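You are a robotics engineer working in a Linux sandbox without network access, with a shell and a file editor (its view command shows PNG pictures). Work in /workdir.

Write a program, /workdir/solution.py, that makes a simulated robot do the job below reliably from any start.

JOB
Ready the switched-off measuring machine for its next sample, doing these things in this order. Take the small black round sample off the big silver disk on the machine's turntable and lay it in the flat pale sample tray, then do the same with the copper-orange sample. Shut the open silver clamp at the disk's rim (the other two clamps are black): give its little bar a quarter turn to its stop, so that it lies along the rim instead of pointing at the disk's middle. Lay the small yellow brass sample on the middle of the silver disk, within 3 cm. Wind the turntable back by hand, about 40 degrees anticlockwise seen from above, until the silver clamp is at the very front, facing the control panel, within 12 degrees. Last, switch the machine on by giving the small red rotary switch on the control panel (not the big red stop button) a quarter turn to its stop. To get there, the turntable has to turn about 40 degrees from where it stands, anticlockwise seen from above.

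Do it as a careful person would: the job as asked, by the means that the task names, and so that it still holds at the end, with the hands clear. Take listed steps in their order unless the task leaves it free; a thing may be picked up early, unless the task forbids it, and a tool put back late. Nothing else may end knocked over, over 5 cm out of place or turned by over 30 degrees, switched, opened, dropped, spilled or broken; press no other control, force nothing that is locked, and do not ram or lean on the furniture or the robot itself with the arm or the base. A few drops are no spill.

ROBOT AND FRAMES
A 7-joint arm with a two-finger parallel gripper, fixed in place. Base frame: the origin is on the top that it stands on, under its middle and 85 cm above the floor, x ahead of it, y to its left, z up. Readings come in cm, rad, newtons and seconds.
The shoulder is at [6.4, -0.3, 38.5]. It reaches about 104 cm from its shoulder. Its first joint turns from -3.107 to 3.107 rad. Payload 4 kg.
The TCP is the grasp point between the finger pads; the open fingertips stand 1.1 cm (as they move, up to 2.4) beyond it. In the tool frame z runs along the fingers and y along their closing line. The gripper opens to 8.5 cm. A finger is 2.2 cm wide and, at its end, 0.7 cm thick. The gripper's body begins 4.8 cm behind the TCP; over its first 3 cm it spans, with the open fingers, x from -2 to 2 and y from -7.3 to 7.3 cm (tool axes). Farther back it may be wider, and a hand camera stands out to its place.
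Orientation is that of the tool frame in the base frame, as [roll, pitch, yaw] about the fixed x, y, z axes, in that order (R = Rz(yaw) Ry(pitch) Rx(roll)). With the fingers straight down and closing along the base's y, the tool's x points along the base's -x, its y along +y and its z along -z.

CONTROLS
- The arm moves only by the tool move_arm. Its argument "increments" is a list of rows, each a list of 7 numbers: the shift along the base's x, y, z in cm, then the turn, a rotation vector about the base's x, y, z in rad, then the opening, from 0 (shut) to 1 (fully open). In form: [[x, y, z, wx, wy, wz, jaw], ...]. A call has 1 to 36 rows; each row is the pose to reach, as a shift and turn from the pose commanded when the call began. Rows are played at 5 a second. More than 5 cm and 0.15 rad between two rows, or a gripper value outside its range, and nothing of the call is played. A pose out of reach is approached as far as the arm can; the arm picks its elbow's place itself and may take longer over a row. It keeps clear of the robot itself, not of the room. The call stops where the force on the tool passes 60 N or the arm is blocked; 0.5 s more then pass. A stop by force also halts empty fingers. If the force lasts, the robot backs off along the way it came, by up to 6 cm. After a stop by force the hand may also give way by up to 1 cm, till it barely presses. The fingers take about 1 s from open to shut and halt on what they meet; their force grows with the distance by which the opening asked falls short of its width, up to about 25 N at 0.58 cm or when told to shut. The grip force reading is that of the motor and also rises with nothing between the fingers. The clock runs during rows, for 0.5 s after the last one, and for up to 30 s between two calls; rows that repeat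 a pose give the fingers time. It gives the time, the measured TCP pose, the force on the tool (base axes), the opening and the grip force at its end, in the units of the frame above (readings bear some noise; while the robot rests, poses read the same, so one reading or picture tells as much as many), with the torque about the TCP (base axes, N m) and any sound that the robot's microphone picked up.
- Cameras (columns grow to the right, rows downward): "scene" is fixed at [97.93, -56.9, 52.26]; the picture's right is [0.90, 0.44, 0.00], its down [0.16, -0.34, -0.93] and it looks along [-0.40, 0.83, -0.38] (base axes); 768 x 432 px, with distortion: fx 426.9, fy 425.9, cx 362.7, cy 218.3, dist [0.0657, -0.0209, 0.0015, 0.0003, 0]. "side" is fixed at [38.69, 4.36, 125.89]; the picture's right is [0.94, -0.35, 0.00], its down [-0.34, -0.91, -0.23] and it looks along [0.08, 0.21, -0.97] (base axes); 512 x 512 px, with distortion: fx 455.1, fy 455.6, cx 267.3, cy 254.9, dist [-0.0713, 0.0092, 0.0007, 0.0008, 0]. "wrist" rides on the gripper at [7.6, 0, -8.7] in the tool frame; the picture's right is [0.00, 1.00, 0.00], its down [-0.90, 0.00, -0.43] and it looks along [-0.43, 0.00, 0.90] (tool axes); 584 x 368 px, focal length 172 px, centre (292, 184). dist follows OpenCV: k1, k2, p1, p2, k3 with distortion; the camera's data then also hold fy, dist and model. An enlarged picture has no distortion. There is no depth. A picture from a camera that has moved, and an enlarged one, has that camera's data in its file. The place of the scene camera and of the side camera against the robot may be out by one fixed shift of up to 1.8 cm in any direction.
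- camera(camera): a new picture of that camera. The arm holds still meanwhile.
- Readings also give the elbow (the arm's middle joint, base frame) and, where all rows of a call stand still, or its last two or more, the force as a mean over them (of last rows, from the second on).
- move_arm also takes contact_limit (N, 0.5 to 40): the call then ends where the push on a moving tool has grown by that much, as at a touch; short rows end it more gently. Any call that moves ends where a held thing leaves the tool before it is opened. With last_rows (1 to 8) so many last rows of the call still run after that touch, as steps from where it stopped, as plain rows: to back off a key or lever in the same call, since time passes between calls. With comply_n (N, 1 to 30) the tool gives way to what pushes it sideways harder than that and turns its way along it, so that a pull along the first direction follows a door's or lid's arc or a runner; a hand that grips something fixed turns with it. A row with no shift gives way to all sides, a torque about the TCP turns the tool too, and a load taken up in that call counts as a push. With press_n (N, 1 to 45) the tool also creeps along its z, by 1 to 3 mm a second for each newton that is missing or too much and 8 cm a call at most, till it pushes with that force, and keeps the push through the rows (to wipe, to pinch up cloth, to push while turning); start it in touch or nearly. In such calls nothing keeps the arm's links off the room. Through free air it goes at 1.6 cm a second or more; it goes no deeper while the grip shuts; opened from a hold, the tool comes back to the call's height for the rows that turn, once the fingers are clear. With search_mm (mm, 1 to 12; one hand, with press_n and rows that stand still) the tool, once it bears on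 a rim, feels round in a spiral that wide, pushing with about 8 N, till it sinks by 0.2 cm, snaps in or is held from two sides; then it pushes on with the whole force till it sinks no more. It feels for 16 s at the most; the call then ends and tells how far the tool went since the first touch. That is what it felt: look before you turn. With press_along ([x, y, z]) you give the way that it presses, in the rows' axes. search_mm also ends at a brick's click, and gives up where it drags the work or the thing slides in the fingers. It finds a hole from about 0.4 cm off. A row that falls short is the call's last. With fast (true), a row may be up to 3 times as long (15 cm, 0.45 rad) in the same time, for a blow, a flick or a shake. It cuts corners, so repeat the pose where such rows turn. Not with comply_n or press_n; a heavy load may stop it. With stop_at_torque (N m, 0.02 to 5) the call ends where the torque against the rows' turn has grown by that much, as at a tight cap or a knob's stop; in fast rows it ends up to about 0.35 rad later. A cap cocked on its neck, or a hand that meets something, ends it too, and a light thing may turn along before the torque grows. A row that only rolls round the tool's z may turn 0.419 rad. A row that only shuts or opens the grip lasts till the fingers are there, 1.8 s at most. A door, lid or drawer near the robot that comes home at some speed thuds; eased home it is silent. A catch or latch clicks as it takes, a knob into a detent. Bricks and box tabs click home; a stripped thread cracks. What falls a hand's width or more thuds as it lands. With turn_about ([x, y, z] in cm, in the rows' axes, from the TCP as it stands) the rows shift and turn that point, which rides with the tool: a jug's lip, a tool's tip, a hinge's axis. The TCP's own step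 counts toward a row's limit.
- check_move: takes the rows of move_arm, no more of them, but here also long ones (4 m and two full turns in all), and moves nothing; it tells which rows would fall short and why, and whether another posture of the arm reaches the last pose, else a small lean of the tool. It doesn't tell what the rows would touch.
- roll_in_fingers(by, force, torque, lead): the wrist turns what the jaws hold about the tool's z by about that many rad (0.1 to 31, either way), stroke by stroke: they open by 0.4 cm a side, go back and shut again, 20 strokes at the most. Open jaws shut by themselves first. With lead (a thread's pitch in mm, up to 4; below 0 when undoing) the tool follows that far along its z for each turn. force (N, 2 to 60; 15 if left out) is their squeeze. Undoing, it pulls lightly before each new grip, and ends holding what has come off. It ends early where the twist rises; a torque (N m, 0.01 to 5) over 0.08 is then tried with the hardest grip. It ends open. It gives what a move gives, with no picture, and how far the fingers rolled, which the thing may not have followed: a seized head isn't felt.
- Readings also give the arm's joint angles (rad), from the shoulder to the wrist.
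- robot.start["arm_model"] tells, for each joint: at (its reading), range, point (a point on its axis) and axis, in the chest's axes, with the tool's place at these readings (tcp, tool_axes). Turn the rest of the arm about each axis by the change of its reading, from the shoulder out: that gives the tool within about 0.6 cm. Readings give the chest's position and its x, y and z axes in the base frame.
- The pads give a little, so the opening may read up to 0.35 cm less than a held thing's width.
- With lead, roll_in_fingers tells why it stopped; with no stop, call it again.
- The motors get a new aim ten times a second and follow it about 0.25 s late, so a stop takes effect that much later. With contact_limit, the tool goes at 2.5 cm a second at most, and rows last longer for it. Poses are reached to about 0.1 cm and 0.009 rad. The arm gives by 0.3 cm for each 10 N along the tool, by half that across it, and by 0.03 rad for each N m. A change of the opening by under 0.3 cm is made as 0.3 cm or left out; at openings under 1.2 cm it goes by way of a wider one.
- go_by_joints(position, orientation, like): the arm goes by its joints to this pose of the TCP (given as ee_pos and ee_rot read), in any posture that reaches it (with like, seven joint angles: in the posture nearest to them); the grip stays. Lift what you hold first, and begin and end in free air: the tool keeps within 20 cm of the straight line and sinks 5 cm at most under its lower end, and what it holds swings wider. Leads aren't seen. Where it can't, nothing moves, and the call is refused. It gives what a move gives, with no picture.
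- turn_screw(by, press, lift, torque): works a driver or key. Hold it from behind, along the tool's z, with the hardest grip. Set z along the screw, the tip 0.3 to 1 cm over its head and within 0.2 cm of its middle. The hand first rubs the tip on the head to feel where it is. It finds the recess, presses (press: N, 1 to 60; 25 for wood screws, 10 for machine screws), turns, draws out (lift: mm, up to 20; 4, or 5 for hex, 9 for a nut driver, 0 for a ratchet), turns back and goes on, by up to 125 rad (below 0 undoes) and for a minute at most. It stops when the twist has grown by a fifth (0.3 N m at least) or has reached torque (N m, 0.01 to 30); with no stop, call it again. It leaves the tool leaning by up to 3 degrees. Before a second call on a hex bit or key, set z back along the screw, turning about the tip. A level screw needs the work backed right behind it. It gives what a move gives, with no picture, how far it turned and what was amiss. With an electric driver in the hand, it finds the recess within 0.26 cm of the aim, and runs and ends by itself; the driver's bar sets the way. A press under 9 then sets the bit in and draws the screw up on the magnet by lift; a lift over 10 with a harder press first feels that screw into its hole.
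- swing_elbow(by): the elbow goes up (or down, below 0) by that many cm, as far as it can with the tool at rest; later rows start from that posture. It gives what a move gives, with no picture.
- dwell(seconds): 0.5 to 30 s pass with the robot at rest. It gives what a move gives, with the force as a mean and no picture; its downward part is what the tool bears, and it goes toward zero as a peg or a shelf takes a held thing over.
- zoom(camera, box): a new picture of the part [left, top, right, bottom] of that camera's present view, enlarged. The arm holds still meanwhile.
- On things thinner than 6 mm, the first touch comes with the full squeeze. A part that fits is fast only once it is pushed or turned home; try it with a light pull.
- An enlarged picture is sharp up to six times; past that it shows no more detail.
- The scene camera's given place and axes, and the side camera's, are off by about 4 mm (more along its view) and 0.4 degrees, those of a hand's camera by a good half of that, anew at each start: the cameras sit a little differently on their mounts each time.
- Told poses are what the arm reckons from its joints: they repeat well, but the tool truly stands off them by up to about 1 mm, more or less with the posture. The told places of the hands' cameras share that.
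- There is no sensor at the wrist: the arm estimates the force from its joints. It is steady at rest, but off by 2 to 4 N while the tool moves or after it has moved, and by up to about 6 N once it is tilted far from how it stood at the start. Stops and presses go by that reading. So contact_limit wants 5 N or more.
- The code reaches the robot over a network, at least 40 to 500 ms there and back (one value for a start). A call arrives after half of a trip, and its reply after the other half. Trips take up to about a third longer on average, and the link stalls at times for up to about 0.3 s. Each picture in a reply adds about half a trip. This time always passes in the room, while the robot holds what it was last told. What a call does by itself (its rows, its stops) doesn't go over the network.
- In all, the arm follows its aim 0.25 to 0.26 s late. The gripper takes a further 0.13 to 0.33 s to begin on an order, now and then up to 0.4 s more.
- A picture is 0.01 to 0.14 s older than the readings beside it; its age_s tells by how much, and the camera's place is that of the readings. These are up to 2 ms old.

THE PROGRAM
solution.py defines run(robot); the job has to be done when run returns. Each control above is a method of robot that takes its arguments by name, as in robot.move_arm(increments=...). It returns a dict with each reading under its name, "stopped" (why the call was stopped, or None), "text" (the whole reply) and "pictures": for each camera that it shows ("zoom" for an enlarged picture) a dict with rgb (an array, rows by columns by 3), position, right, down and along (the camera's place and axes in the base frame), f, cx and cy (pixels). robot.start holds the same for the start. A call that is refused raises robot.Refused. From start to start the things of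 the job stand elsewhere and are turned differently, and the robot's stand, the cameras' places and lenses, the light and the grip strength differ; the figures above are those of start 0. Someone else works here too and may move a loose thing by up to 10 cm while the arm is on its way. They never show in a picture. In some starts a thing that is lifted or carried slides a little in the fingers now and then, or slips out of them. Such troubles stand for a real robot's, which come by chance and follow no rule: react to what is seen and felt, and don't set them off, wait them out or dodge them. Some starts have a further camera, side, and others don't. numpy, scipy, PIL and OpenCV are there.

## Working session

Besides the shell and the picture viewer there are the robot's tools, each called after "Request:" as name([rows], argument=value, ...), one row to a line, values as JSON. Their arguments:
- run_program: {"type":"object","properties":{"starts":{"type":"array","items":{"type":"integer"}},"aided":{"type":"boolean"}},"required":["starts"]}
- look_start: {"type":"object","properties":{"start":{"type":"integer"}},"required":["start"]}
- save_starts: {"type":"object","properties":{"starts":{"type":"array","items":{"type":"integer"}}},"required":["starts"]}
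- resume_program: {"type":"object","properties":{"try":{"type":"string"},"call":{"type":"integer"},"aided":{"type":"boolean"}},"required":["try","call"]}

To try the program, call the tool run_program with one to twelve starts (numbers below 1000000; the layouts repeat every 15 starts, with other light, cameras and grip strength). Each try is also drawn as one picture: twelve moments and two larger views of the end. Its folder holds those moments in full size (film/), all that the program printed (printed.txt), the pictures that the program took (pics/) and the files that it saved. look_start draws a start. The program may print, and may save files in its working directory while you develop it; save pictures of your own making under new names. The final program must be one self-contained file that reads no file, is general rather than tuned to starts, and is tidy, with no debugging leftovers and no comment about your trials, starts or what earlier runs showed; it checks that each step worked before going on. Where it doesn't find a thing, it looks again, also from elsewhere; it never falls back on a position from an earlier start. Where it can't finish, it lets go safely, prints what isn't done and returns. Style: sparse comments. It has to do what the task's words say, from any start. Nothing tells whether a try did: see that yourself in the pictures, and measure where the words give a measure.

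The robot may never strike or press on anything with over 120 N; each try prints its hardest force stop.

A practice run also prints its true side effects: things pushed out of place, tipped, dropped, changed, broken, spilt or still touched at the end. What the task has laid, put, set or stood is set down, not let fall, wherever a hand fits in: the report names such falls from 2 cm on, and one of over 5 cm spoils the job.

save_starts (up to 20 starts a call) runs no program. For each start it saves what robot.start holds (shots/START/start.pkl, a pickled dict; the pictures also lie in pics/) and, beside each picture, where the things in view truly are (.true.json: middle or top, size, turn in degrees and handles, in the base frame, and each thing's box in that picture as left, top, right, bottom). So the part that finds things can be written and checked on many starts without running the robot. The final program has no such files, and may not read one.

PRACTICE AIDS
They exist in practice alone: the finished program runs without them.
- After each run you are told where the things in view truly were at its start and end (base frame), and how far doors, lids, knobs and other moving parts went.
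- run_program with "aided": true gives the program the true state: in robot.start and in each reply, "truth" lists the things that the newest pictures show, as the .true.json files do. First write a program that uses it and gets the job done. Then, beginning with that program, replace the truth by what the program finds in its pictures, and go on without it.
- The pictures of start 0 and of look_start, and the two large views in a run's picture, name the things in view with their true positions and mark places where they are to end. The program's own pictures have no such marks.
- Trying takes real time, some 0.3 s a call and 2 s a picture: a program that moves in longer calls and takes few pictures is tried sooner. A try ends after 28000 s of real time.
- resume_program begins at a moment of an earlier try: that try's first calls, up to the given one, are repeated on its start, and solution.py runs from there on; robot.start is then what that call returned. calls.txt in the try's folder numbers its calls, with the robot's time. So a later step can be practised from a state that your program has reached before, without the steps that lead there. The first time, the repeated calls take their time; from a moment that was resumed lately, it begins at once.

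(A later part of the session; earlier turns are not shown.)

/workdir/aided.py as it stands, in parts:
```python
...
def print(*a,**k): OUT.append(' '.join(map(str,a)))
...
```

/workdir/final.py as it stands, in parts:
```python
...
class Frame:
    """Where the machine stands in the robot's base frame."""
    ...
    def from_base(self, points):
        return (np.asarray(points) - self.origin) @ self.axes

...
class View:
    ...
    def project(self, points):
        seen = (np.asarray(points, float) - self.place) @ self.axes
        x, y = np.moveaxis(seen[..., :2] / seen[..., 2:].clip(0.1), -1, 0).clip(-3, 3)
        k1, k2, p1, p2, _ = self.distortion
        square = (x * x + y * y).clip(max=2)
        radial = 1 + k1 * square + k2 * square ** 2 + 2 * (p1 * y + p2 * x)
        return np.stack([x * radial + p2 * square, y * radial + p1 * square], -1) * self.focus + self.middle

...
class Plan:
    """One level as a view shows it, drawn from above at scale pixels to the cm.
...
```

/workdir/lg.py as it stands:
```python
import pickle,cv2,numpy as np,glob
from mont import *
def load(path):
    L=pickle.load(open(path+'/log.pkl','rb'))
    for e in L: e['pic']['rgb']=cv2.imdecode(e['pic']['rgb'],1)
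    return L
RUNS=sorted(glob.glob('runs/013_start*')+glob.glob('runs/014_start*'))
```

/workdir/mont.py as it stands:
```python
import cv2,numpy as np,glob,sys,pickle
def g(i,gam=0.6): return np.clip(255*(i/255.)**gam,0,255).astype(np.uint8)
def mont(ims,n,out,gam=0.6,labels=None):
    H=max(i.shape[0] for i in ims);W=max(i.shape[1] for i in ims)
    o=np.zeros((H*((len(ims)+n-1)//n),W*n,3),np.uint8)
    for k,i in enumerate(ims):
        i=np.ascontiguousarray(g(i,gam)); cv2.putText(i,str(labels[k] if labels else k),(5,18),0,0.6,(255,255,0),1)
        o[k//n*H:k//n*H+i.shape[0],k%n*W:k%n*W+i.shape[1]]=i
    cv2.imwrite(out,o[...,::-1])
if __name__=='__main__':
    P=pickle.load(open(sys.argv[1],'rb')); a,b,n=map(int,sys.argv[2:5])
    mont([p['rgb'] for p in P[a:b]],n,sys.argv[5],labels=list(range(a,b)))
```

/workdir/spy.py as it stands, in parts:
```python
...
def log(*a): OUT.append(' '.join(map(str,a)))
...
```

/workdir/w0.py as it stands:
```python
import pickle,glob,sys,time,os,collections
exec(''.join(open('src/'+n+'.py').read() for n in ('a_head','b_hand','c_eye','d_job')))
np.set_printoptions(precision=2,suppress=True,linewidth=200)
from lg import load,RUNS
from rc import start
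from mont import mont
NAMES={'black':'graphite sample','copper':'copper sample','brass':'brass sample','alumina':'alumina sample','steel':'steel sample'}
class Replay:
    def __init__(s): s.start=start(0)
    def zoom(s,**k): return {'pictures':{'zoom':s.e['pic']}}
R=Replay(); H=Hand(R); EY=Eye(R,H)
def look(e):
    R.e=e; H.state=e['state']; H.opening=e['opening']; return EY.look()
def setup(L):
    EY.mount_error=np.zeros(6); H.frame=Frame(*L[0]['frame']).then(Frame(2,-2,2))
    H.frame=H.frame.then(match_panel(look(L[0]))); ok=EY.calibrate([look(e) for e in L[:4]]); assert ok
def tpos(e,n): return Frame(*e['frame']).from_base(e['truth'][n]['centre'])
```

Request:
run_program(starts=[56,60,61,62,63,64,65,66], aided=true)

```text
start 56: the program ran to its end; ended at 380 s after 183 calls; force stops 0; side effects: none; picture: runs/022_start56/film.png
truly, at the start (base frame, cm): graphite sample middle [36.8, 60.0, 15.5], turned 0.0 degrees; sample tray middle [75.9, 9.7, 0.5], turned 97.0 degrees; copper sample middle [25.6, 57.6, 15.3], turned -50.0 degrees; front disk clamp middle [25.9, 48.1, 15.2], turned to 90.0 degrees (shut 0.0, open 90.0); brass sample middle [55.1, 10.7, 0.6], turned -49.0 degrees; middle of the circular disk top [36.8, 60.0, 14.8], turned -40.0 degrees; turntable middle [36.8, 60.0, 11.2], turned to -40.0 degrees (shut 0.0, open 360.0); mains switch middle [14.5, 25.7, 4.0], turned to 0.0 degrees (shut 0.0, open 90.0); home key middle [43.5, 16.8, 3.5], slid to -0.0 (shut 0.0, open 0.2); zero key middle [48.5, 16.8, 3.5], slid to -0.0 (shut 0.0, open 0.2); jog right key middle [37.2, 17.2, 3.5], slid to -0.0 (shut 0.0, open 0.2); measure key middle [53.5, 16.8, 3.5], slid to -0.0 (shut 0.0, open 0.2); jog down key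 middle [33.6, 15.4, 3.5], slid to -0.0 (shut 0.0, open 0.2); jog up key middle [33.6, 19.3, 3.5], slid to -0.0 (shut 0.0, open 0.2); scan key middle [58.5, 16.8, 3.5], slid to -0.0 (shut 0.0, open 0.2); jog left key middle [30.0, 17.2, 3.5], slid to -0.0 (shut 0.0, open 0.2)
truly, at the end (base frame, cm): graphite sample middle [74.3, 12.7, 1.0], turned -117.0 degrees; sample tray middle [75.9, 9.7, 0.5], turned 97.0 degrees; copper sample middle [78.1, 16.1, 0.8], turned -163.0 degrees; front disk clamp middle [36.9, 43.8, 15.2], turned to 0.0 degrees (shut 0.0, open 90.0); brass sample middle [37.0, 60.0, 15.4], turned 29.0 degrees; middle of the circular disk top [36.9, 60.0, 14.8], turned 2.0 degrees; turntable middle [36.9, 60.0, 11.2], turned to 2.3 degrees (shut 0.0, open 360.0); mains switch middle [14.5, 25.7, 4.0], turned to 90.0 degrees (shut 0.0, open 90.0); jog right key middle [37.2, 17.2, 3.5], slid to -0.0 (shut 0.0, open 0.2); jog down key middle [33.6, 15.4, 3.5], slid to -0.0 (shut 0.0, open 0.2); jog up key middle [33.6, 19.3, 3.5], slid to -0.0 (shut 0.0, open 0.2); home key middle [43.5, 16.8, 3.5], slid to -0.0 (shut 0.0, open 0.2); jog left key middle [30.0, 17.2, 3.5], slid to -0.0 (shut 0.0, open 0.2); zero key middle [48.5, 16.8, 3.5], slid to -0.0 (shut 0.0, open 0.2); speed dial middle [23.8, 18.7, 4.0], turned to 60.0 degrees (shut 0.0, open 120.0); measure key middle [53.5, 16.8, 3.5], slid to -0.0 (shut 0.0, open 0.2)
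truly, parts that move: front disk clamp turns from 0 (shut) to 90 (open) degrees: 90 at the start, -0 to 90 on the way, 0 at the end; turntable turns from 0 (shut) to 360 (open) degrees: -40 at the start, -40 to 2.3 on the way, 2.3 at the end; mains switch turns from 0 (shut) to 90 (open) degrees: 0 at the start, 0 to 90 on the way, 90 at the end; home key slides from 0 (shut) to 2 (open) mm: -0 at the start, -0 to -0 on the way, -0 at the end; zero key slides from 0 (shut) to 2 (open) mm: -0 at the start, -0 to -0 on the way, -0 at the end; jog right key slides from 0 (shut) to 2 (open) mm: -0 at the start, -0 to -0 on the way, -0 at the end; measure key slides from 0 (shut) to 2 (open) mm: -0 at the start, -0 to -0 on the way, -0 at the end; jog down key slides from 0 (shut) to 2 (open) mm: -0 at the start, -0 to -0 on the way, -0 at the end

start 60: the program ran to its end; ended at 327 s after 153 calls; force stops 0; side effects: none; picture: runs/022_start60/film.png
truly, at the start (base frame, cm): graphite sample middle [41.8, 60.0, 15.5], turned 0.0 degrees; sample tray middle [77.8, 8.1, 0.5], turned 94.0 degrees; copper sample middle [37.3, 48.7, 15.3], turned 80.0 degrees; front disk clamp middle [30.9, 48.1, 15.2], turned to 90.0 degrees (shut 0.0, open 90.0); brass sample middle [93.5, 0.8, 0.6], turned -24.0 degrees; middle of the circular disk top [41.8, 60.0, 14.8], turned -40.0 degrees; turntable middle [41.8, 60.0, 11.2], turned to -40.0 degrees (shut 0.0, open 360.0); mains switch middle [19.5, 25.7, 4.0], turned to 0.0 degrees (shut 0.0, open 90.0); arm head middle [22.0, 65.3, 44.2], slid to 0.0 (shut 0.0, open 7.2); black trigger lead middle [25.5, 63.0, 59.9]; grey probe lead middle [24.9, 64.1, 63.9]; grey shutter lead middle [24.8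, 65.4, 63.2]; blue air hose middle [-1.4, 49.7, 19.7]; red air hose middle [-2.3, 51.9, 20.0]; second belt pulley middle [19.4, 49.8, 11.3], turned to 358.1 degrees (shut 0.0, open 360.0); arm carriage middle [11.0, 75.3, 49.8], slid to 0.0 (shut 0.0, open 13.8)
truly, at the end (base frame, cm): graphite sample middle [77.4, 12.1, 1.0], turned -69.0 degrees; sample tray middle [77.8, 8.1, 0.5], turned 94.0 degrees; copper sample middle [74.8, 8.0, 0.8], turned -11.0 degrees; front disk clamp middle [41.7, 43.8, 15.2], turned to 0.0 degrees (shut 0.0, open 90.0); brass sample middle [42.0, 60.2, 15.4], turned 115.0 degrees; middle of the circular disk top [41.9, 60.0, 14.8], turned 2.0 degrees; turntable middle [41.9, 60.0, 11.2], turned to 1.6 degrees (shut 0.0, open 360.0); mains switch middle [19.5, 25.7, 4.0], turned to 90.0 degrees (shut 0.0, open 90.0); jog right key middle [42.2, 17.2, 3.5], slid to -0.0 (shut 0.0, open 0.2); jog down key middle [38.6, 15.4, 3.5], slid to -0.0 (shut 0.0, open 0.2); jog up key middle [38.6, 19.3, 3.5], slid to -0.0 (shut 0.0, open 0.2); home key middle [48.5, 16.8, 3.5], slid to -0.0 (shut 0.0, open 0.2); jog left key middle [35.0, 17.2, 3.5], slid to -0.0 (shut 0.0, open 0.2); zero key middle [53.5, 16.8, 3.5], slid to -0.0 (shut 0.0, open 0.2); speed dial middle [28.8, 18.7, 4.0], turned to 60.0 degrees (shut 0.0, open 120.0); measure key middle [58.5, 16.8, 3.5], slid to -0.0 (shut 0.0, open 0.2)
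truly, parts that move: front disk clamp turns from 0 (shut) to 90 (open) degrees: 90 at the start, -0 to 90 on the way, 0 at the end; turntable turns from 0 (shut) to 360 (open) degrees: -40 at the start, -40 to 1.6 on the way, 1.6 at the end; mains switch turns from 0 (shut) to 90 (open) degrees: 0 at the start, 0 to 90 on the way, 90 at the end; arm head slides from 0 (shut) to 72 (open) mm: 0 at the start, 0 to 0 on the way, 0 at the end; second belt pulley turns from 0 (shut) to 360 (open) degrees: 358.1 at the start, -14.2 to 358.3 on the way, -14.2 at the end; arm carriage slides from 0 (shut) to 138 (open) mm: 0 at the start, 0 to 0 on the way, 0 at the end; jog right key slides from 0 (shut) to 2 (open) mm: -0 at the start, -0 to -0 on the way, -0 at the end; jog down key slides from 0 (shut) to 2 (open) mm: -0 at the start, -0 to -0 on the way, -0 at the end

start 61: the program ran to its end; ended at 333 s after 147 calls; force stops 0; side effects: none; picture: runs/022_start61/film.png
truly, at the start (base frame, cm): graphite sample middle [41.8, 60.0, 15.5], turned 0.0 degrees; sample tray middle [86.1, 5.8, 0.5], turned -117.0 degrees; copper sample middle [32.7, 65.1, 15.3], turned -95.0 degrees; front disk clamp middle [30.9, 48.1, 15.2], turned to 90.0 degrees (shut 0.0, open 90.0); brass sample middle [65.5, -10.1, 0.6], turned 30.0 degrees; middle of the circular disk top [41.8, 60.0, 14.8], turned -40.0 degrees; turntable middle [41.8, 60.0, 11.2], turned to -40.0 degrees (shut 0.0, open 360.0); mains switch middle [19.5, 25.7, 4.0], turned to 0.0 degrees (shut 0.0, open 90.0); black sensor lead middle [50.0, 58.0, 38.5]; black filter lead middle [50.6, 59.2, 39.1]; sensor drum middle [56.0, 59.7, 29.1], turned to 0.0 degrees (shut 0.0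, open 10.0); jog right key middle [42.2, 17.2, 3.5], slid to -0.0 (shut 0.0, open 0.2); jog up key middle [38.6, 19.3, 3.5], slid to -0.0 (shut 0.0, open 0.2); home key middle [48.5, 16.8, 3.5], slid to -0.0 (shut 0.0, open 0.2); jog down key middle [38.6, 15.4, 3.5], slid to -0.0 (shut 0.0, open 0.2); jog left key middle [35.0, 17.2, 3.5], slid to -0.0 (shut 0.0, open 0.2)
truly, at the end (base frame, cm): graphite sample middle [85.5, 2.6, 1.0], turned -77.0 degrees; sample tray middle [86.1, 5.8, 0.5], turned -117.0 degrees; copper sample middle [89.0, 5.2, 0.8], turned 161.0 degrees; front disk clamp middle [41.7, 43.8, 15.2], turned to 0.0 degrees (shut 0.0, open 90.0); brass sample middle [41.9, 60.1, 15.4], turned 151.0 degrees; middle of the circular disk top [41.9, 60.0, 14.8], turned 2.0 degrees; turntable middle [41.9, 60.0, 11.2], turned to 1.8 degrees (shut 0.0, open 360.0); mains switch middle [19.5, 25.7, 4.0], turned to 90.0 degrees (shut 0.0, open 90.0); jog right key middle [42.2, 17.2, 3.5], slid to -0.0 (shut 0.0, open 0.2); jog down key middle [38.6, 15.4, 3.5], slid to -0.0 (shut 0.0, open 0.2); jog up key middle [38.6, 19.3, 3.5], slid to -0.0 (shut 0.0, open 0.2); jog left key middle [35.0, 17.2, 3.5], slid to -0.0 (shut 0.0, open 0.2); home key middle [48.5, 16.8, 3.5], slid to -0.0 (shut 0.0, open 0.2); zero key middle [53.5, 16.8, 3.5], slid to -0.0 (shut 0.0, open 0.2); speed dial middle [28.8, 18.7, 4.0], turned to 60.0 degrees (shut 0.0, open 120.0); measure key middle [58.5, 16.8, 3.5], slid to -0.0 (shut 0.0, open 0.2)
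truly, parts that move: front disk clamp turns from 0 (shut) to 90 (open) degrees: 90 at the start, -0 to 90 on the way, 0 at the end; turntable turns from 0 (shut) to 360 (open) degrees: -40 at the start, -40 to 1.8 on the way, 1.8 at the end; mains switch turns from 0 (shut) to 90 (open) degrees: 0 at the start, 0 to 90 on the way, 90 at the end; sensor drum turns from 0 (shut) to 10 (open) degrees: 0 at the start, 0 to 0 on the way, 0 at the end; jog right key slides from 0 (shut) to 2 (open) mm: -0 at the start, -0 to -0 on the way, -0 at the end; jog up key slides from 0 (shut) to 2 (open) mm: -0 at the start, -0 to -0 on the way, -0 at the end; home key slides from 0 (shut) to 2 (open) mm: -0 at the start, -0 to -0 on the way, -0 at the end; jog down key slides from 0 (shut) to 2 (open) mm: -0 at the start, -0 to -0 on the way, -0 at the end

start 62: the program ran to its end; ended at 198 s after 100 calls; force stops 0; side effects: sample copper was dropped, not set down; sample copper doesn't lie flat; copper sample was let fall 13 cm into its place; picture: runs/022_start62/film.png
truly, at the start (base frame, cm): graphite sample middle [41.8, 60.0, 15.5], turned 0.0 degrees; sample tray middle [81.7, 10.0, 0.5], turned -102.0 degrees; copper sample middle [40.6, 71.3, 15.3], turned 52.0 degrees; front disk clamp middle [30.9, 48.1, 15.2], turned to 90.0 degrees (shut 0.0, open 90.0); brass sample middle [52.3, -3.8, 0.6], turned 98.0 degrees; middle of the circular disk top [41.8, 60.0, 14.8], turned -40.0 degrees; turntable middle [41.8, 60.0, 11.2], turned to -40.0 degrees (shut 0.0, open 360.0); mains switch middle [19.5, 25.7, 4.0], turned to 0.0 degrees (shut 0.0, open 90.0); arm head middle [22.0, 65.3, 44.2], slid to 0.0 (shut 0.0, open 7.2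); black trigger lead middle [25.5, 63.0, 59.9]; grey probe lead middle [24.9, 64.1, 63.9]; grey shutter lead middle [24.8, 65.4, 63.2]; blue air hose middle [-1.4, 49.7, 19.7]; red air hose middle [-2.3, 51.9, 20.0]; second belt pulley middle [19.4, 49.8, 11.3], turned to 358.1 degrees (shut 0.0, open 360.0); black sensor lead middle [50.0, 58.0, 38.5]
truly, at the end (base frame, cm): graphite sample middle [83.3, 6.6, 1.0], turned -75.0 degrees; sample tray middle [81.7, 10.0, 0.5], turned -102.0 degrees; copper sample middle [56.6, 16.0, 4.0], turned -123.0 degrees; front disk clamp middle [30.9, 48.1, 15.2], turned to 90.0 degrees (shut 0.0, open 90.0); brass sample middle [52.3, -3.8, 0.6], turned 98.0 degrees; middle of the circular disk top [41.8, 60.0, 14.8], turned -40.0 degrees; turntable middle [41.8, 60.0, 11.2], turned to -40.0 degrees (shut 0.0, open 360.0); mains switch middle [19.5, 25.7, 4.0], turned to 0.0 degrees (shut 0.0, open 90.0); jog right key middle [42.2, 17.2, 3.5], slid to -0.0 (shut 0.0, open 0.2); jog down key middle [38.6, 15.4, 3.5], slid to -0.0 (shut 0.0, open 0.2); jog up key middle [38.6, 19.3, 3.5], slid to -0.0 (shut 0.0, open 0.2); home key middle [48.5, 16.8, 3.5], slid to -0.0 (shut 0.0, open 0.2); jog left key middle [35.0, 17.2, 3.5], slid to -0.0 (shut 0.0, open 0.2); zero key middle [53.5, 16.8, 3.5], slid to -0.0 (shut 0.0, open 0.2); speed dial middle [28.8, 18.7, 4.0], turned to 60.0 degrees (shut 0.0, open 120.0); measure key middle [58.5, 16.8, 3.5], slid to -0.0 (shut 0.0, open 0.2)
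truly, parts that move: front disk clamp turns from 0 (shut) to 90 (open) degrees: 90 at the start, 90 to 90 on the way, 90 at the end; turntable turns from 0 (shut) to 360 (open) degrees: -40 at the start, -40 to -40 on the way, -40 at the end; mains switch turns from 0 (shut) to 90 (open) degrees: 0 at the start, 0 to 0 on the way, 0 at the end; arm head slides from 0 (shut) to 72 (open) mm: 0 at the start, 0 to 0 on the way, 0 at the end; second belt pulley turns from 0 (shut) to 360 (open) degrees: 358.1 at the start, 358.1 to 358.1 on the way, 358.1 at the end; jog right key slides from 0 (shut) to 2 (open) mm: -0 at the start, -0 to -0 on the way, -0 at the end; jog down key slides from 0 (shut) to 2 (open) mm: -0 at the start, -0 to -0 on the way, -0 at the end; jog up key slides from 0 (shut) to 2 (open) mm: -0 at the start, -0 to -0 on the way, -0 at the end
Stopped: the copper sample isn't in sight. Not done: lay the copper sample in the tray; shut the silver clamp; lay the brass sample on the disk; wind the turntable back; switch the machine on.

start 63: the program ran to its end; ended at 302 s after 150 calls; force stops 0; side effects: none; picture: runs/022_start63/film.png
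truly, at the start (base frame, cm): graphite sample middle [41.8, 60.0, 15.5], turned 0.0 degrees; sample tray middle [80.4, 20.3, 0.5], turned -113.0 degrees; copper sample middle [36.6, 68.2, 15.3], turned 100.0 degrees; front disk clamp middle [30.9, 48.1, 15.2], turned to 90.0 degrees (shut 0.0, open 90.0); brass sample middle [67.3, -4.0, 0.6], turned 161.0 degrees; middle of the circular disk top [41.8, 60.0, 14.8], turned -40.0 degrees; turntable middle [41.8, 60.0, 11.2], turned to -40.0 degrees (shut 0.0, open 360.0); mains switch middle [19.5, 25.7, 4.0], turned to 0.0 degrees (shut 0.0, open 90.0); black sensor lead middle [50.0, 58.0, 38.5]; black filter lead middle [50.6, 59.2, 39.1]; arm head middle [22.0, 65.3, 44.2], slid to 0.0 (shut 0.0, open 7.2); black trigger lead middle [25.5, 63.0, 59.9]; second belt pulley middle [19.4, 49.8, 11.3], turned to 358.1 degrees (shut 0.0, open 360.0); sensor drum middle [56.0, 59.7, 29.1], turned to 0.0 degrees (shut 0.0, open 10.0); grey probe lead middle [24.9, 64.1, 63.9]; speed dial middle [28.8, 18.7, 4.0], turned to 60.0 degrees (shut 0.0, open 120.0)
truly, at the end (base frame, cm): graphite sample middle [80.1, 17.2, 1.0], turned -56.0 degrees; sample tray middle [80.4, 20.3, 0.5], turned -113.0 degrees; copper sample middle [75.8, 14.7, 0.8], turned 64.0 degrees; front disk clamp middle [41.9, 43.8, 15.2], turned to 0.0 degrees (shut 0.0, open 90.0); brass sample middle [41.9, 60.1, 15.4], turned -76.0 degrees; middle of the circular disk top [41.9, 60.0, 14.8], turned 2.0 degrees; turntable middle [41.9, 60.0, 11.2], turned to 2.3 degrees (shut 0.0, open 360.0); mains switch middle [19.5, 25.7, 4.0], turned to 90.0 degrees (shut 0.0, open 90.0); jog right key middle [42.2, 17.2, 3.5], slid to -0.0 (shut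 0.0, open 0.2); jog down key middle [38.6, 15.4, 3.5], slid to -0.0 (shut 0.0, open 0.2); jog up key middle [38.6, 19.3, 3.5], slid to -0.0 (shut 0.0, open 0.2); home key middle [48.5, 16.8, 3.5], slid to -0.0 (shut 0.0, open 0.2); jog left key middle [35.0, 17.2, 3.5], slid to -0.0 (shut 0.0, open 0.2); zero key middle [53.5, 16.8, 3.5], slid to -0.0 (shut 0.0, open 0.2); speed dial middle [28.8, 18.7, 4.0], turned to 60.0 degrees (shut 0.0, open 120.0); measure key middle [58.5, 16.8, 3.5], slid to -0.0 (shut 0.0, open 0.2)
truly, parts that move: front disk clamp turns from 0 (shut) to 90 (open) degrees: 90 at the start, -0 to 90 on the way, 0 at the end; turntable turns from 0 (shut) to 360 (open) degrees: -40 at the start, -40 to 2.3 on the way, 2.3 at the end; mains switch turns from 0 (shut) to 90 (open) degrees: 0 at the start, 0 to 90 on the way, 90 at the end; arm head slides from 0 (shut) to 72 (open) mm: 0 at the start, 0 to 0 on the way, 0 at the end; second belt pulley turns from 0 (shut) to 360 (open) degrees: 358.1 at the start, -20.3 to 358.4 on the way, -20.3 at the end; sensor drum turns from 0 (shut) to 10 (open) degrees: 0 at the start, 0 to 0 on the way, 0 at the end; speed dial turns from 0 (shut) to 120 (open) degrees: 60 at the start, 60 to 60 on the way, 60 at the end; jog right key slides from 0 (shut) to 2 (open) mm: -0 at the start, -0 to -0 on the way, -0 at the end

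start 64: the program ran to its end; ended at 343 s after 143 calls; force stops 0; side effects: none; picture: runs/022_start64/film.png
truly, at the start (base frame, cm): graphite sample middle [41.8, 60.0, 15.5], turned 0.0 degrees; sample tray middle [91.4, 8.1, 0.5], turned -145.0 degrees; copper sample middle [53.4, 56.1, 15.3], turned 171.0 degrees; front disk clamp middle [30.9, 48.1, 15.2], turned to 90.0 degrees (shut 0.0, open 90.0); brass sample middle [62.2, 1.6, 0.6], turned 136.0 degrees; middle of the circular disk top [41.8, 60.0, 14.8], turned -40.0 degrees; turntable middle [41.8, 60.0, 11.2], turned to -40.0 degrees (shut 0.0, open 360.0); mains switch middle [19.5, 25.7, 4.0], turned to 0.0 degrees (shut 0.0, open 90.0); arm head middle [22.0, 65.3, 44.2], slid to 0.0 (shut 0.0, open 7.2); black trigger lead middle [25.5, 63.0, 59.9]; black sensor lead middle [50.0, 58.0, 38.5]; black filter lead middle [50.6, 59.2, 39.1]; grey probe lead middle [24.9, 64.1, 63.9]; grey shutter lead middle [24.8, 65.4, 63.2]; second belt pulley middle [19.4, 49.8, 11.3], turned to 358.1 degrees (shut 0.0, open 360.0); sensor drum middle [56.0, 59.7, 29.1], turned to 0.0 degrees (shut 0.0, open 10.0)
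truly, at the end (base frame, cm): graphite sample middle [90.3, 6.0, 1.0], turned -85.0 degrees; sample tray middle [91.4, 8.1, 0.5], turned -145.0 degrees; copper sample middle [85.0, 4.8, 0.8], turned 124.0 degrees; front disk clamp middle [41.9, 43.8, 15.2], turned to 0.0 degrees (shut 0.0, open 90.0); brass sample middle [42.1, 60.2, 15.4], turned -124.0 degrees; middle of the circular disk top [41.9, 60.0, 14.8], turned 2.0 degrees; turntable middle [41.9, 60.0, 11.2], turned to 2.4 degrees (shut 0.0, open 360.0); mains switch middle [19.5, 25.7, 4.0], turned to 90.0 degrees (shut 0.0, open 90.0); jog right key middle [42.2, 17.2, 3.5], slid to -0.0 (shut 0.0, open 0.2); jog down key middle [38.6, 15.4, 3.5], slid to -0.0 (shut 0.0, open 0.2); jog up key middle [38.6, 19.3, 3.5], slid to -0.0 (shut 0.0, open 0.2); home key middle [48.5, 16.8, 3.5], slid to -0.0 (shut 0.0, open 0.2); jog left key middle [35.0, 17.2, 3.5], slid to -0.0 (shut 0.0, open 0.2); zero key middle [53.5, 16.8, 3.5], slid to -0.0 (shut 0.0, open 0.2); speed dial middle [28.8, 18.7, 4.0], turned to 60.0 degrees (shut 0.0, open 120.0); measure key middle [58.5, 16.8, 3.5], slid to -0.0 (shut 0.0, open 0.2)
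truly, parts that move: front disk clamp turns from 0 (shut) to 90 (open) degrees: 90 at the start, -0 to 90 on the way, 0 at the end; turntable turns from 0 (shut) to 360 (open) degrees: -40 at the start, -40 to 2.4 on the way, 2.4 at the end; mains switch turns from 0 (shut) to 90 (open) degrees: 0 at the start, 0 to 90 on the way, 90 at the end; arm head slides from 0 (shut) to 72 (open) mm: 0 at the start, 0 to 0 on the way, 0 at the end; second belt pulley turns from 0 (shut) to 360 (open) degrees: 358.1 at the start, -21.8 to 358.1 on the way, -21.8 at the end; sensor drum turns from 0 (shut) to 10 (open) degrees: 0 at the start, 0 to 0 on the way, 0 at the end; jog right key slides from 0 (shut) to 2 (open) mm: -0 at the start, -0 to -0 on the way, -0 at the end; jog down key slides from 0 (shut) to 2 (open) mm: -0 at the start, -0 to -0 on the way, -0 at the end

start 65: the program ran to its end; ended at 325 s after 145 calls; force stops 0; side effects: none; picture: runs/022_start65/film.png
truly, at the start (base frame, cm): graphite sample middle [41.8, 60.0, 15.5], turned 0.0 degrees; sample tray middle [96.1, 6.0, 0.5], turned 16.0 degrees; copper sample middle [43.2, 48.8, 15.3], turned -146.0 degrees; front disk clamp middle [30.9, 48.1, 15.2], turned to 90.0 degrees (shut 0.0, open 90.0); brass sample middle [58.8, 2.6, 0.6], turned 150.0 degrees; middle of the circular disk top [41.8, 60.0, 14.8], turned -40.0 degrees; turntable middle [41.8, 60.0, 11.2], turned to -40.0 degrees (shut 0.0, open 360.0); mains switch middle [19.5, 25.7, 4.0], turned to 0.0 degrees (shut 0.0, open 90.0); blue air hose middle [-1.4, 49.7, 19.7]; red air hose middle [-2.3, 51.9, 20.0]; arm head middle [22.0, 65.3, 44.2], slid to 0.0 (shut 0.0, open 7.2); white probe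 cable middle [-2.4, 56.5, 17.6]; black trigger lead middle [25.5, 63.0, 59.9]; second belt pulley middle [19.4, 49.8, 11.3], turned to 358.1 degrees (shut 0.0, open 360.0); grey probe lead middle [24.9, 64.1, 63.9]; grey shutter lead middle [24.8, 65.4, 63.2]
truly, at the end (base frame, cm): graphite sample middle [98.1, 7.7, 1.0], turned -75.0 degrees; sample tray middle [96.1, 6.0, 0.5], turned 16.0 degrees; copper sample middle [102.4, 9.0, 0.8], turned 124.0 degrees; front disk clamp middle [41.8, 43.8, 15.2], turned to 0.0 degrees (shut 0.0, open 90.0); brass sample middle [41.5, 60.5, 15.4], turned -121.0 degrees; middle of the circular disk top [41.9, 60.0, 14.8], turned 2.0 degrees; turntable middle [41.9, 60.0, 11.2], turned to 1.9 degrees (shut 0.0, open 360.0); mains switch middle [19.5, 25.7, 4.0], turned to 90.0 degrees (shut 0.0, open 90.0); jog right key middle [42.2, 17.2, 3.5], slid to -0.0 (shut 0.0, open 0.2); jog down key middle [38.6, 15.4, 3.5], slid to -0.0 (shut 0.0, open 0.2); jog up key middle [38.6, 19.3, 3.5], slid to -0.0 (shut 0.0, open 0.2); home key middle [48.5, 16.8, 3.5], slid to -0.0 (shut 0.0, open 0.2); jog left key middle [35.0, 17.2, 3.5], slid to -0.0 (shut 0.0, open 0.2); zero key middle [53.5, 16.8, 3.5], slid to -0.0 (shut 0.0, open 0.2); speed dial middle [28.8, 18.7, 4.0], turned to 60.0 degrees (shut 0.0, open 120.0); measure key middle [58.5, 16.8, 3.5], slid to -0.0 (shut 0.0, open 0.2)
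truly, parts that move: front disk clamp turns from 0 (shut) to 90 (open) degrees: 90 at the start, -0 to 90 on the way, 0 at the end; turntable turns from 0 (shut) to 360 (open) degrees: -40 at the start, -40 to 1.9 on the way, 1.9 at the end; mains switch turns from 0 (shut) to 90 (open) degrees: 0 at the start, 0 to 90 on the way, 90 at the end; arm head slides from 0 (shut) to 72 (open) mm: 0 at the start, 0 to 0 on the way, 0 at the end; second belt pulley turns from 0 (shut) to 360 (open) degrees: 358.1 at the start, -17.3 to 358.4 on the way, -17.3 at the end; jog right key slides from 0 (shut) to 2 (open) mm: -0 at the start, -0 to -0 on the way, -0 at the end; jog down key slides from 0 (shut) to 2 (open) mm: -0 at the start, -0 to -0 on the way, -0 at the end; jog up key slides from 0 (shut) to 2 (open) mm: -0 at the start, -0 to -0 on the way, -0 at the end

start 66: the program ran to its end; ended at 349 s after 149 calls; force stops 0; side effects: none; picture: runs/022_start66/film.png
truly, at the start (base frame, cm): graphite sample middle [36.8, 60.0, 15.5], turned 0.0 degrees; sample tray middle [89.3, 3.2, 0.5], turned 123.0 degrees; copper sample middle [33.3, 48.9, 15.3], turned -25.0 degrees; front disk clamp middle [25.9, 48.1, 15.2], turned to 90.0 degrees (shut 0.0, open 90.0); brass sample middle [52.7, 0.6, 0.6], turned -82.0 degrees; middle of the circular disk top [36.8, 60.0, 14.8], turned -40.0 degrees; turntable middle [36.8, 60.0, 11.2], turned to -40.0 degrees (shut 0.0, open 360.0); mains switch middle [14.5, 25.7, 4.0], turned to 0.0 degrees (shut 0.0, open 90.0); black sensor lead middle [45.0, 58.0, 38.5]; home key middle [43.5, 16.8, 3.5], slid to -0.0 (shut 0.0, open 0.2); jog right key middle [37.2, 17.2, 3.5], slid to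 -0.0 (shut 0.0, open 0.2); zero key middle [48.5, 16.8, 3.5], slid to -0.0 (shut 0.0, open 0.2); black filter lead middle [45.6, 59.2, 39.1]; jog up key middle [33.6, 19.3, 3.5], slid to -0.0 (shut 0.0, open 0.2); jog down key middle [33.6, 15.4, 3.5], slid to -0.0 (shut 0.0, open 0.2); emergency stop middle [57.8, 24.7, 5.5], slid to -0.0 (shut 0.0, open 0.6)
truly, at the end (base frame, cm): graphite sample middle [87.5, 4.4, 1.0], turned -80.0 degrees; sample tray middle [89.3, 3.2, 0.5], turned 123.0 degrees; copper sample middle [83.7, 6.6, 0.8], turned -131.0 degrees; front disk clamp middle [36.9, 43.8, 15.2], turned to 0.0 degrees (shut 0.0, open 90.0); brass sample middle [37.1, 60.1, 15.4], turned 2.0 degrees; middle of the circular disk top [36.9, 60.0, 14.8], turned 2.0 degrees; turntable middle [36.9, 60.0, 11.2], turned to 2.2 degrees (shut 0.0, open 360.0); mains switch middle [14.5, 25.7, 4.0], turned to 90.0 degrees (shut 0.0, open 90.0); jog right key middle [37.2, 17.2, 3.5], slid to -0.0 (shut 0.0, open 0.2); jog down key middle [33.6, 15.4, 3.5], slid to -0.0 (shut 0.0, open 0.2); jog up key middle [33.6, 19.3, 3.5], slid to -0.0 (shut 0.0, open 0.2); home key middle [43.5, 16.8, 3.5], slid to -0.0 (shut 0.0, open 0.2); jog left key middle [30.0, 17.2, 3.5], slid to -0.0 (shut 0.0, open 0.2); zero key middle [48.5, 16.8, 3.5], slid to -0.0 (shut 0.0, open 0.2); speed dial middle [23.8, 18.7, 4.0], turned to 60.0 degrees (shut 0.0, open 120.0); measure key middle [53.5, 16.8, 3.5], slid to -0.0 (shut 0.0, open 0.2)
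truly, parts that move: front disk clamp turns from 0 (shut) to 90 (open) degrees: 90 at the start, -0 to 90 on the way, 0 at the end; turntable turns from 0 (shut) to 360 (open) degrees: -40 at the start, -40 to 2.2 on the way, 2.2 at the end; mains switch turns from 0 (shut) to 90 (open) degrees: 0 at the start, 0 to 90 on the way, 90 at the end; home key slides from 0 (shut) to 2 (open) mm: -0 at the start, -0 to -0 on the way, -0 at the end; jog right key slides from 0 (shut) to 2 (open) mm: -0 at the start, -0 to -0 on the way, -0 at the end; zero key slides from 0 (shut) to 2 (open) mm: -0 at the start, -0 to -0 on the way, -0 at the end; jog up key slides from 0 (shut) to 2 (open) mm: -0 at the start, -0 to -0 on the way, -0 at the end; jog down key slides from 0 (shut) to 2 (open) mm: -0 at the start, -0 to -0 on the way, -0 at the end
```

```bash
cd /workdir && grep -vE "^\s*(round|plan_pinch)" runs/022_start62/log.txt | tail -32 | cut -c1-220; cat > w22.py <<'E'
from w0 import *
def dec(e):
    p=dict(e['pic']); p['rgb']=cv2.imdecode(p['rgb'],1); return dict(e,pic=p)
A=[dec(e) for e in pickle.load(open('runs/022_start62/log.pkl','rb'))[-12:]]
ims=[]
for e in A:
    H.frame=Frame(*e['frame']); EY.mount_error=e['err']; v=look(e)
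    c=H.frame.from_base([56.6,16.0,4.0]); px=v.project(c)
    im=e['pic']['rgb']; h,w=im.shape[:2]
    print(e['n'],e['tag'],H.pose,px,c)
    if 0<px[0]<w and 0<px[1]<h:
        s=v.focus[0]*7/((c-v.place)@v.axes[:,2])
        M=np.float32([[s/150,0,px[0]-s],[0,s/150,px[1]-s]])
        ims.append(cv2.warpAffine(im,M,(300,300),flags=cv2.WARP_INVERSE_MAP|cv2.INTER_CUBIC))
mont(ims,4,'/tmp/a.png')
E
python3 w22.py
```

```text
 find_tray -> None #36 t=67.8 (1.3s)
  tray_has_moved -> False #39 t=73.9 (0.8s)
   STOP 40 move_arm stopped in row 20: the force on the tool changed by as much as was asked; the commanded po [ 40.12 -53.62   2.74] 3.87 79.0
 set_down black -> None #42 t=82.9 (7.3s)
  sightings -> ((1.75,black,[ 41.38 -53.4    0.25])) #46 t=94.0 (0.4s)
 find_sample black [ 41.09 -53.37   0.25] -> [ 41.38 -53.4    0.25] #46 t=94.0 (4.7s)
   match_tray -> [ 39.79 -50.    77.77] #47 t=94.0 (0.5s)
  find_tray -> None #47 t=94.0 (1.1s)
 lies_in_tray black -> True #47 t=94.0 (1.1s)
transfer black -> None #47 t=94.0 (26.8s)
  sightings -> ((1.87,copper,[-1.21 11.18 14.8 ])) #51 t=104.2 (0.2s)
 find_sample copper [-1.22 11.24 14.8 ] -> [-1.21 11.18 14.8 ] #51 t=104.2 (3.8s)
 pick copper -> False #56 t=113.8 (4.4s)
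  sightings -> ((1.53,copper,[-5.93  8.26 14.8 ])) #59 t=117.3 (0.2s)
 find_sample copper [-1.21 11.18 14.8 ] -> [-5.93  8.26 14.8 ] #59 t=117.3 (2.0s)
 pick copper -> True #66 t=131.1 (6.7s)
   STOP 68 move_arm stopped in row 8: the held thing left the tool; the commanded pose is now the measured one [ 14.61 -38.15  18.37] 1.43 136.0
   SOUND heard: click, click, click 136.0
  sightings -> () #73 t=149.2 (0.2s)
  sightings -> () #75 t=151.2 (0.2s)
  sightings -> ((1.86,brass,[ 10.45 -63.76   0.  ])) #77 t=154.3 (0.6s)
  sightings -> ((1.87,black,[ 41.41 -53.39   0.25])) #79 t=157.3 (0.4s)
  sightings -> ((1.93,black,[ 41.44 -53.38   0.25])) #81 t=159.9 (0.7s)
  sightings -> ((1.92,black,[ 41.42 -53.4    0.25])) #83 t=162.8 (0.5s)
  sightings -> () #86 t=170.4 (2.0s)
  sightings -> () #88 t=173.9 (0.8s)
  sightings -> () #90 t=176.3 (0.2s)
  sightings -> () #92 t=178.3 (0.2s)
  sightings -> () #95 t=188.1 (0.1s)
  sightings -> ((0.16,black,[-18.3   17.11   9.1 ])) #98 t=195.3 (0.4s)
withdraw -> None #99 t=198.4 (1.0s)
frame [41.84 59.86  0.01] [-0.01 -0.03 -0.15  0.09 -0.08  0.01] strangers [array([3.15, 3.08, 0.25]), array([ 6.21, -3.1 ,  0.25])] samples {'brass': array([ 10.45, -63.76,   0.  ]), 'black': array([ 41.38, -53.4 ,   0.2
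73 find_sample [  6.84 -46.93  12.77  48.33  29.51] [349.6  221.82] [ 14.75 -43.87   4.  ]
75 find_sample [  8.67 -48.22  12.78  58.3   30.31] [337.33 228.1 ] [ 14.75 -43.87   4.  ]
77 find_sample [  7.94 -54.97  25.08   5.2   19.77] [191.23 234.27] [ 14.75 -43.87   4.  ]
79 find_sample [ 28.05 -55.01  23.88   4.64  35.18] [155.02 430.38] [ 14.75 -43.87   4.  ]
81 find_sample [ 27.9  -41.99  24.01  20.02  24.87] [210.11 418.06] [ 14.75 -43.87   4.  ]
83 find_sample [ 28.03 -64.04  24.04  -4.62  25.1 ] [140.97 444.44] [ 14.75 -43.87   4.  ]
86 find_sample [  0.01 -54.05  26.01  69.81  25.38] [370.85 110.49] [ 14.75 -43.87   4.  ]
88 find_sample [ -0.02 -31.92  25.95  80.22  24.81] [418.27 316.78] [ 14.75 -43.87   4.  ]
90 find_sample [  0.   -20.06  27.    89.84  35.01] [451.   664.63] [ 14.75 -43.87   4.  ]
92 find_sample [  5.06 -21.05  24.   100.02  44.98] [404.13 880.05] [ 14.75 -43.87   4.  ]
95 find_sample [ -5.05 -20.85  24.05  75.04  48.19] [710.83 763.15] [ 14.75 -43.87   4.  ]
98 find_sample [  0.01 -15.08  21.98  89.75  51.8 ] [604.   996.13] [ 14.75 -43.87   4.  ]
```

View /tmp/a.png

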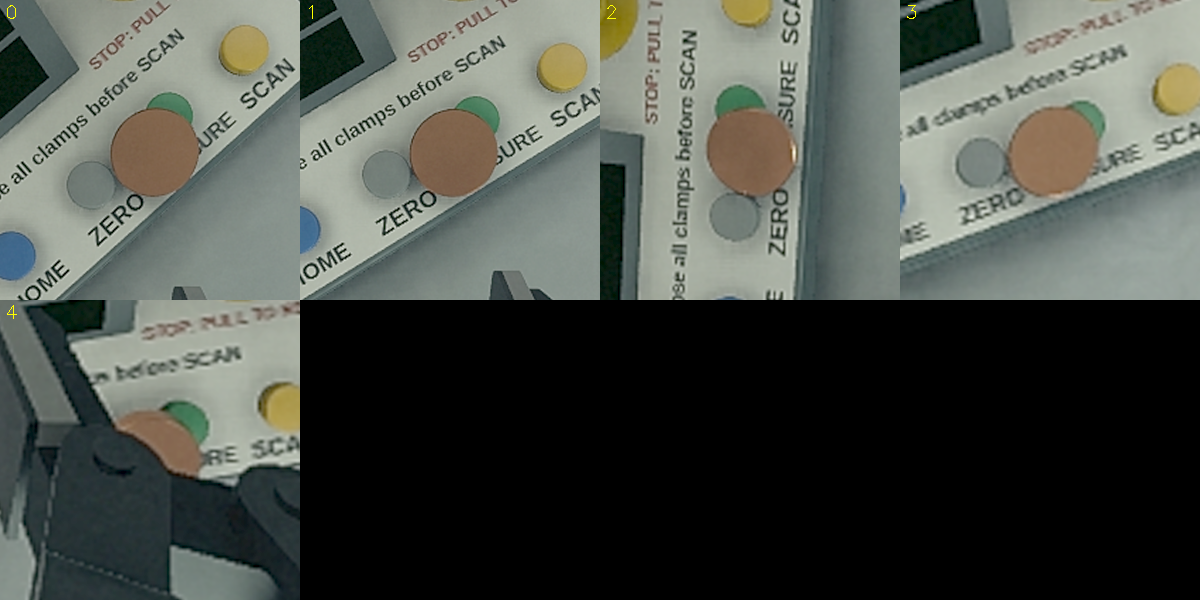

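```bash
cd /workdir && grep -h "left the tool" runs/01[0-9]*/log.txt runs/02*/log.txt | cut -c1-12,98-200 | head -40; grep -l "left the tool" runs/*/log.txt | tr '\n' ' '; ls runs/*/log.txt | wc -l; cat drops1.py; python3 - <<'E'
import cv2,pickle,numpy as np
a=cv2.imread('/workdir/shots/0/pics/000_scene.png'); b=cv2.imread('/workdir/shots/0/pics/000_side.png')
b=cv2.resize(b[60:400,130:512],None,fx=1.7,fy=1.7,interpolation=cv2.INTER_CUBIC)
a=cv2.resize(a[60:400,200:620],(714,578),interpolation=cv2.INTER_CUBIC)
cv2.imwrite('/tmp/a.png',np.hstack([a,b[:578]]))
E
```

```text
   STOP nears now the measured one [68.86, 8.17, 15.7] 2.69 48.1
   STOP trayhe measured one [79.93, -0.29, 8.47] 0.63 155.7
   STOP 97 m measured one [  3.14 -47.47  14.7 ] 0.0 215.6
   STOP 107 e measured one [  2.58 -58.79   7.88] 2.5 234.9
   STOP 71 m measured one [ 26.2  -55.     9.52] 0.0 161.5
   STOP 97 m measured one [  3.4  -52.87  22.26] 2.84 229.7
   STOP 103 e measured one [ 14.11 -47.97  14.53] 0.0 225.2
   STOP 80 m measured one [  1.2  -13.69  20.5 ] 0.0 155.3
   STOP 45 m measured one [ 0.3  -7.08 23.19] 0.44 118.7
   STOP 200 e measured one [ 2.76 -4.11 18.57] 2.77 586.6
   STOP 33 m measured one [  0.04 -21.94  21.98] 1.96 64.7
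   STOP 74 m measured one [ 27.85 -51.27  14.01] 0.0 153.5
   STOP 119 e measured one [ 15.72 -57.05   5.23] 2.85 250.4
   STOP 68 m measured one [ 14.61 -38.15  18.37] 1.43 136.0
runs/014_start17/log.txt runs/014_start19/log.txt runs/016_start17/log.txt runs/017_start30/log.txt runs/017_start32/log.txt runs/018_start40/log.txt runs/020_start50/log.txt runs/021_start52/log.txt runs/021_start56/log.txt runs/022_start56/log.txt runs/022_start62/log.txt 51
DROPS.update({
 49:[('black',lambda p:p[2]<9),('copper',lambda p:p[2]<6.5),('brass',lambda p:p[1]>-3)],
 50:[('black',lambda p:p[2]<7),('copper',lambda p:p[2]<10.5),('brass',lambda p:p[1]>-12)],
 51:[('black',lambda p:p[1]<-46),('copper',lambda p:p[2]<8),('brass',lambda p:p[1]>-38)],
 56:[('black',lambda p:p[1]<-12),('copper',lambda p:p[2]<8.5),('brass',lambda p:p[1]>-24)],
})
```

View /tmp/a.png

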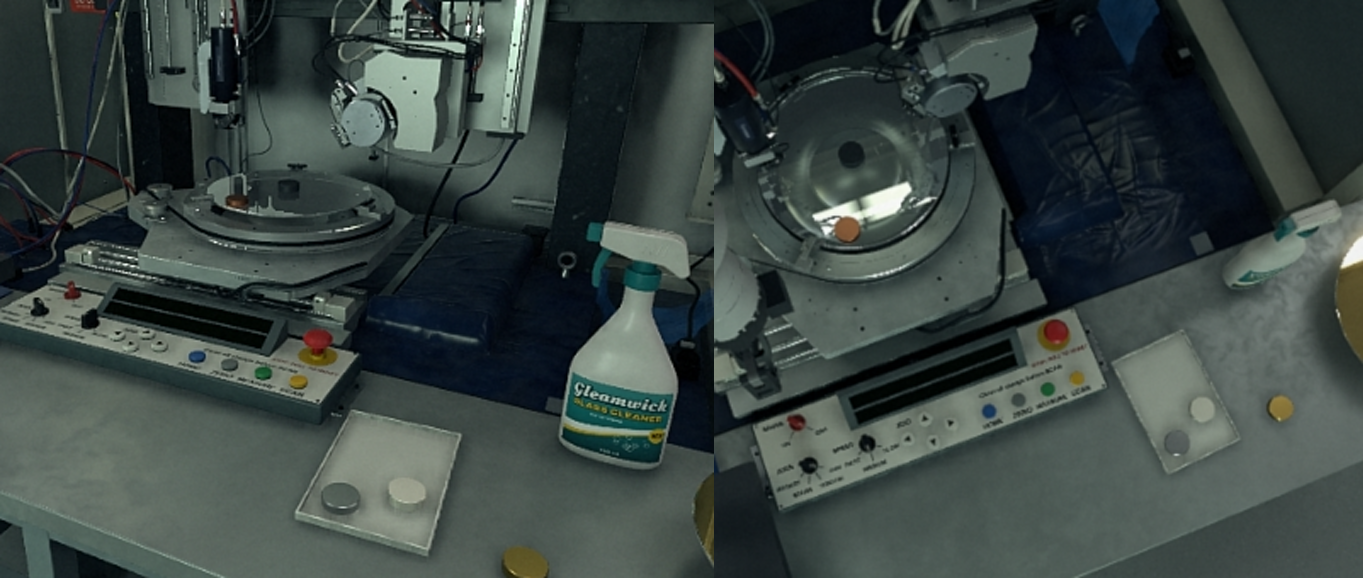

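```bash
cd /workdir && ls runs/022_start62 && cat > w23.py <<'E'
from w0 import *
def dec(e):
    p=dict(e['pic']); p['rgb']=cv2.imdecode(p['rgb'],1); return dict(e,pic=p)
A=[dec(e) for e in pickle.load(open('runs/022_start62/log.pkl','rb')) if e['n'] in (86,88,90)]
ims=[]
for e in A:
    H.frame=Frame(*e['frame']); EY.mount_error=e['err']; v=look(e); print(v.place)
    P=Plan(v,np.array([0,-30,0]),26,3.0,22); im=np.uint8((P.rgb*1.5).clip(0,255))[::-1][26*22-11*22:26*22+10*22].copy()
    for y in range(-40,-19,5): cv2.putText(im,str(y),(0,int((-19-y)*22)),0,0.5,(255,255,0)); cv2.line(im,(30,int((-19-y)*22)),(50,int((-19-y)*22)),(255,255,0))
    ims.append(im)
cv2.imwrite('/tmp/a.png',np.vstack(ims[:2])[...,::-1])
E
python3 w23.py
```

```text
calls.txt
film
film.png
log.pkl
log.txt
pics
printed.txt
solution.py
[  1.15 -51.21  37.28]
[  0.49 -28.82  37.24]
[ -0.05 -18.97  38.69]
```

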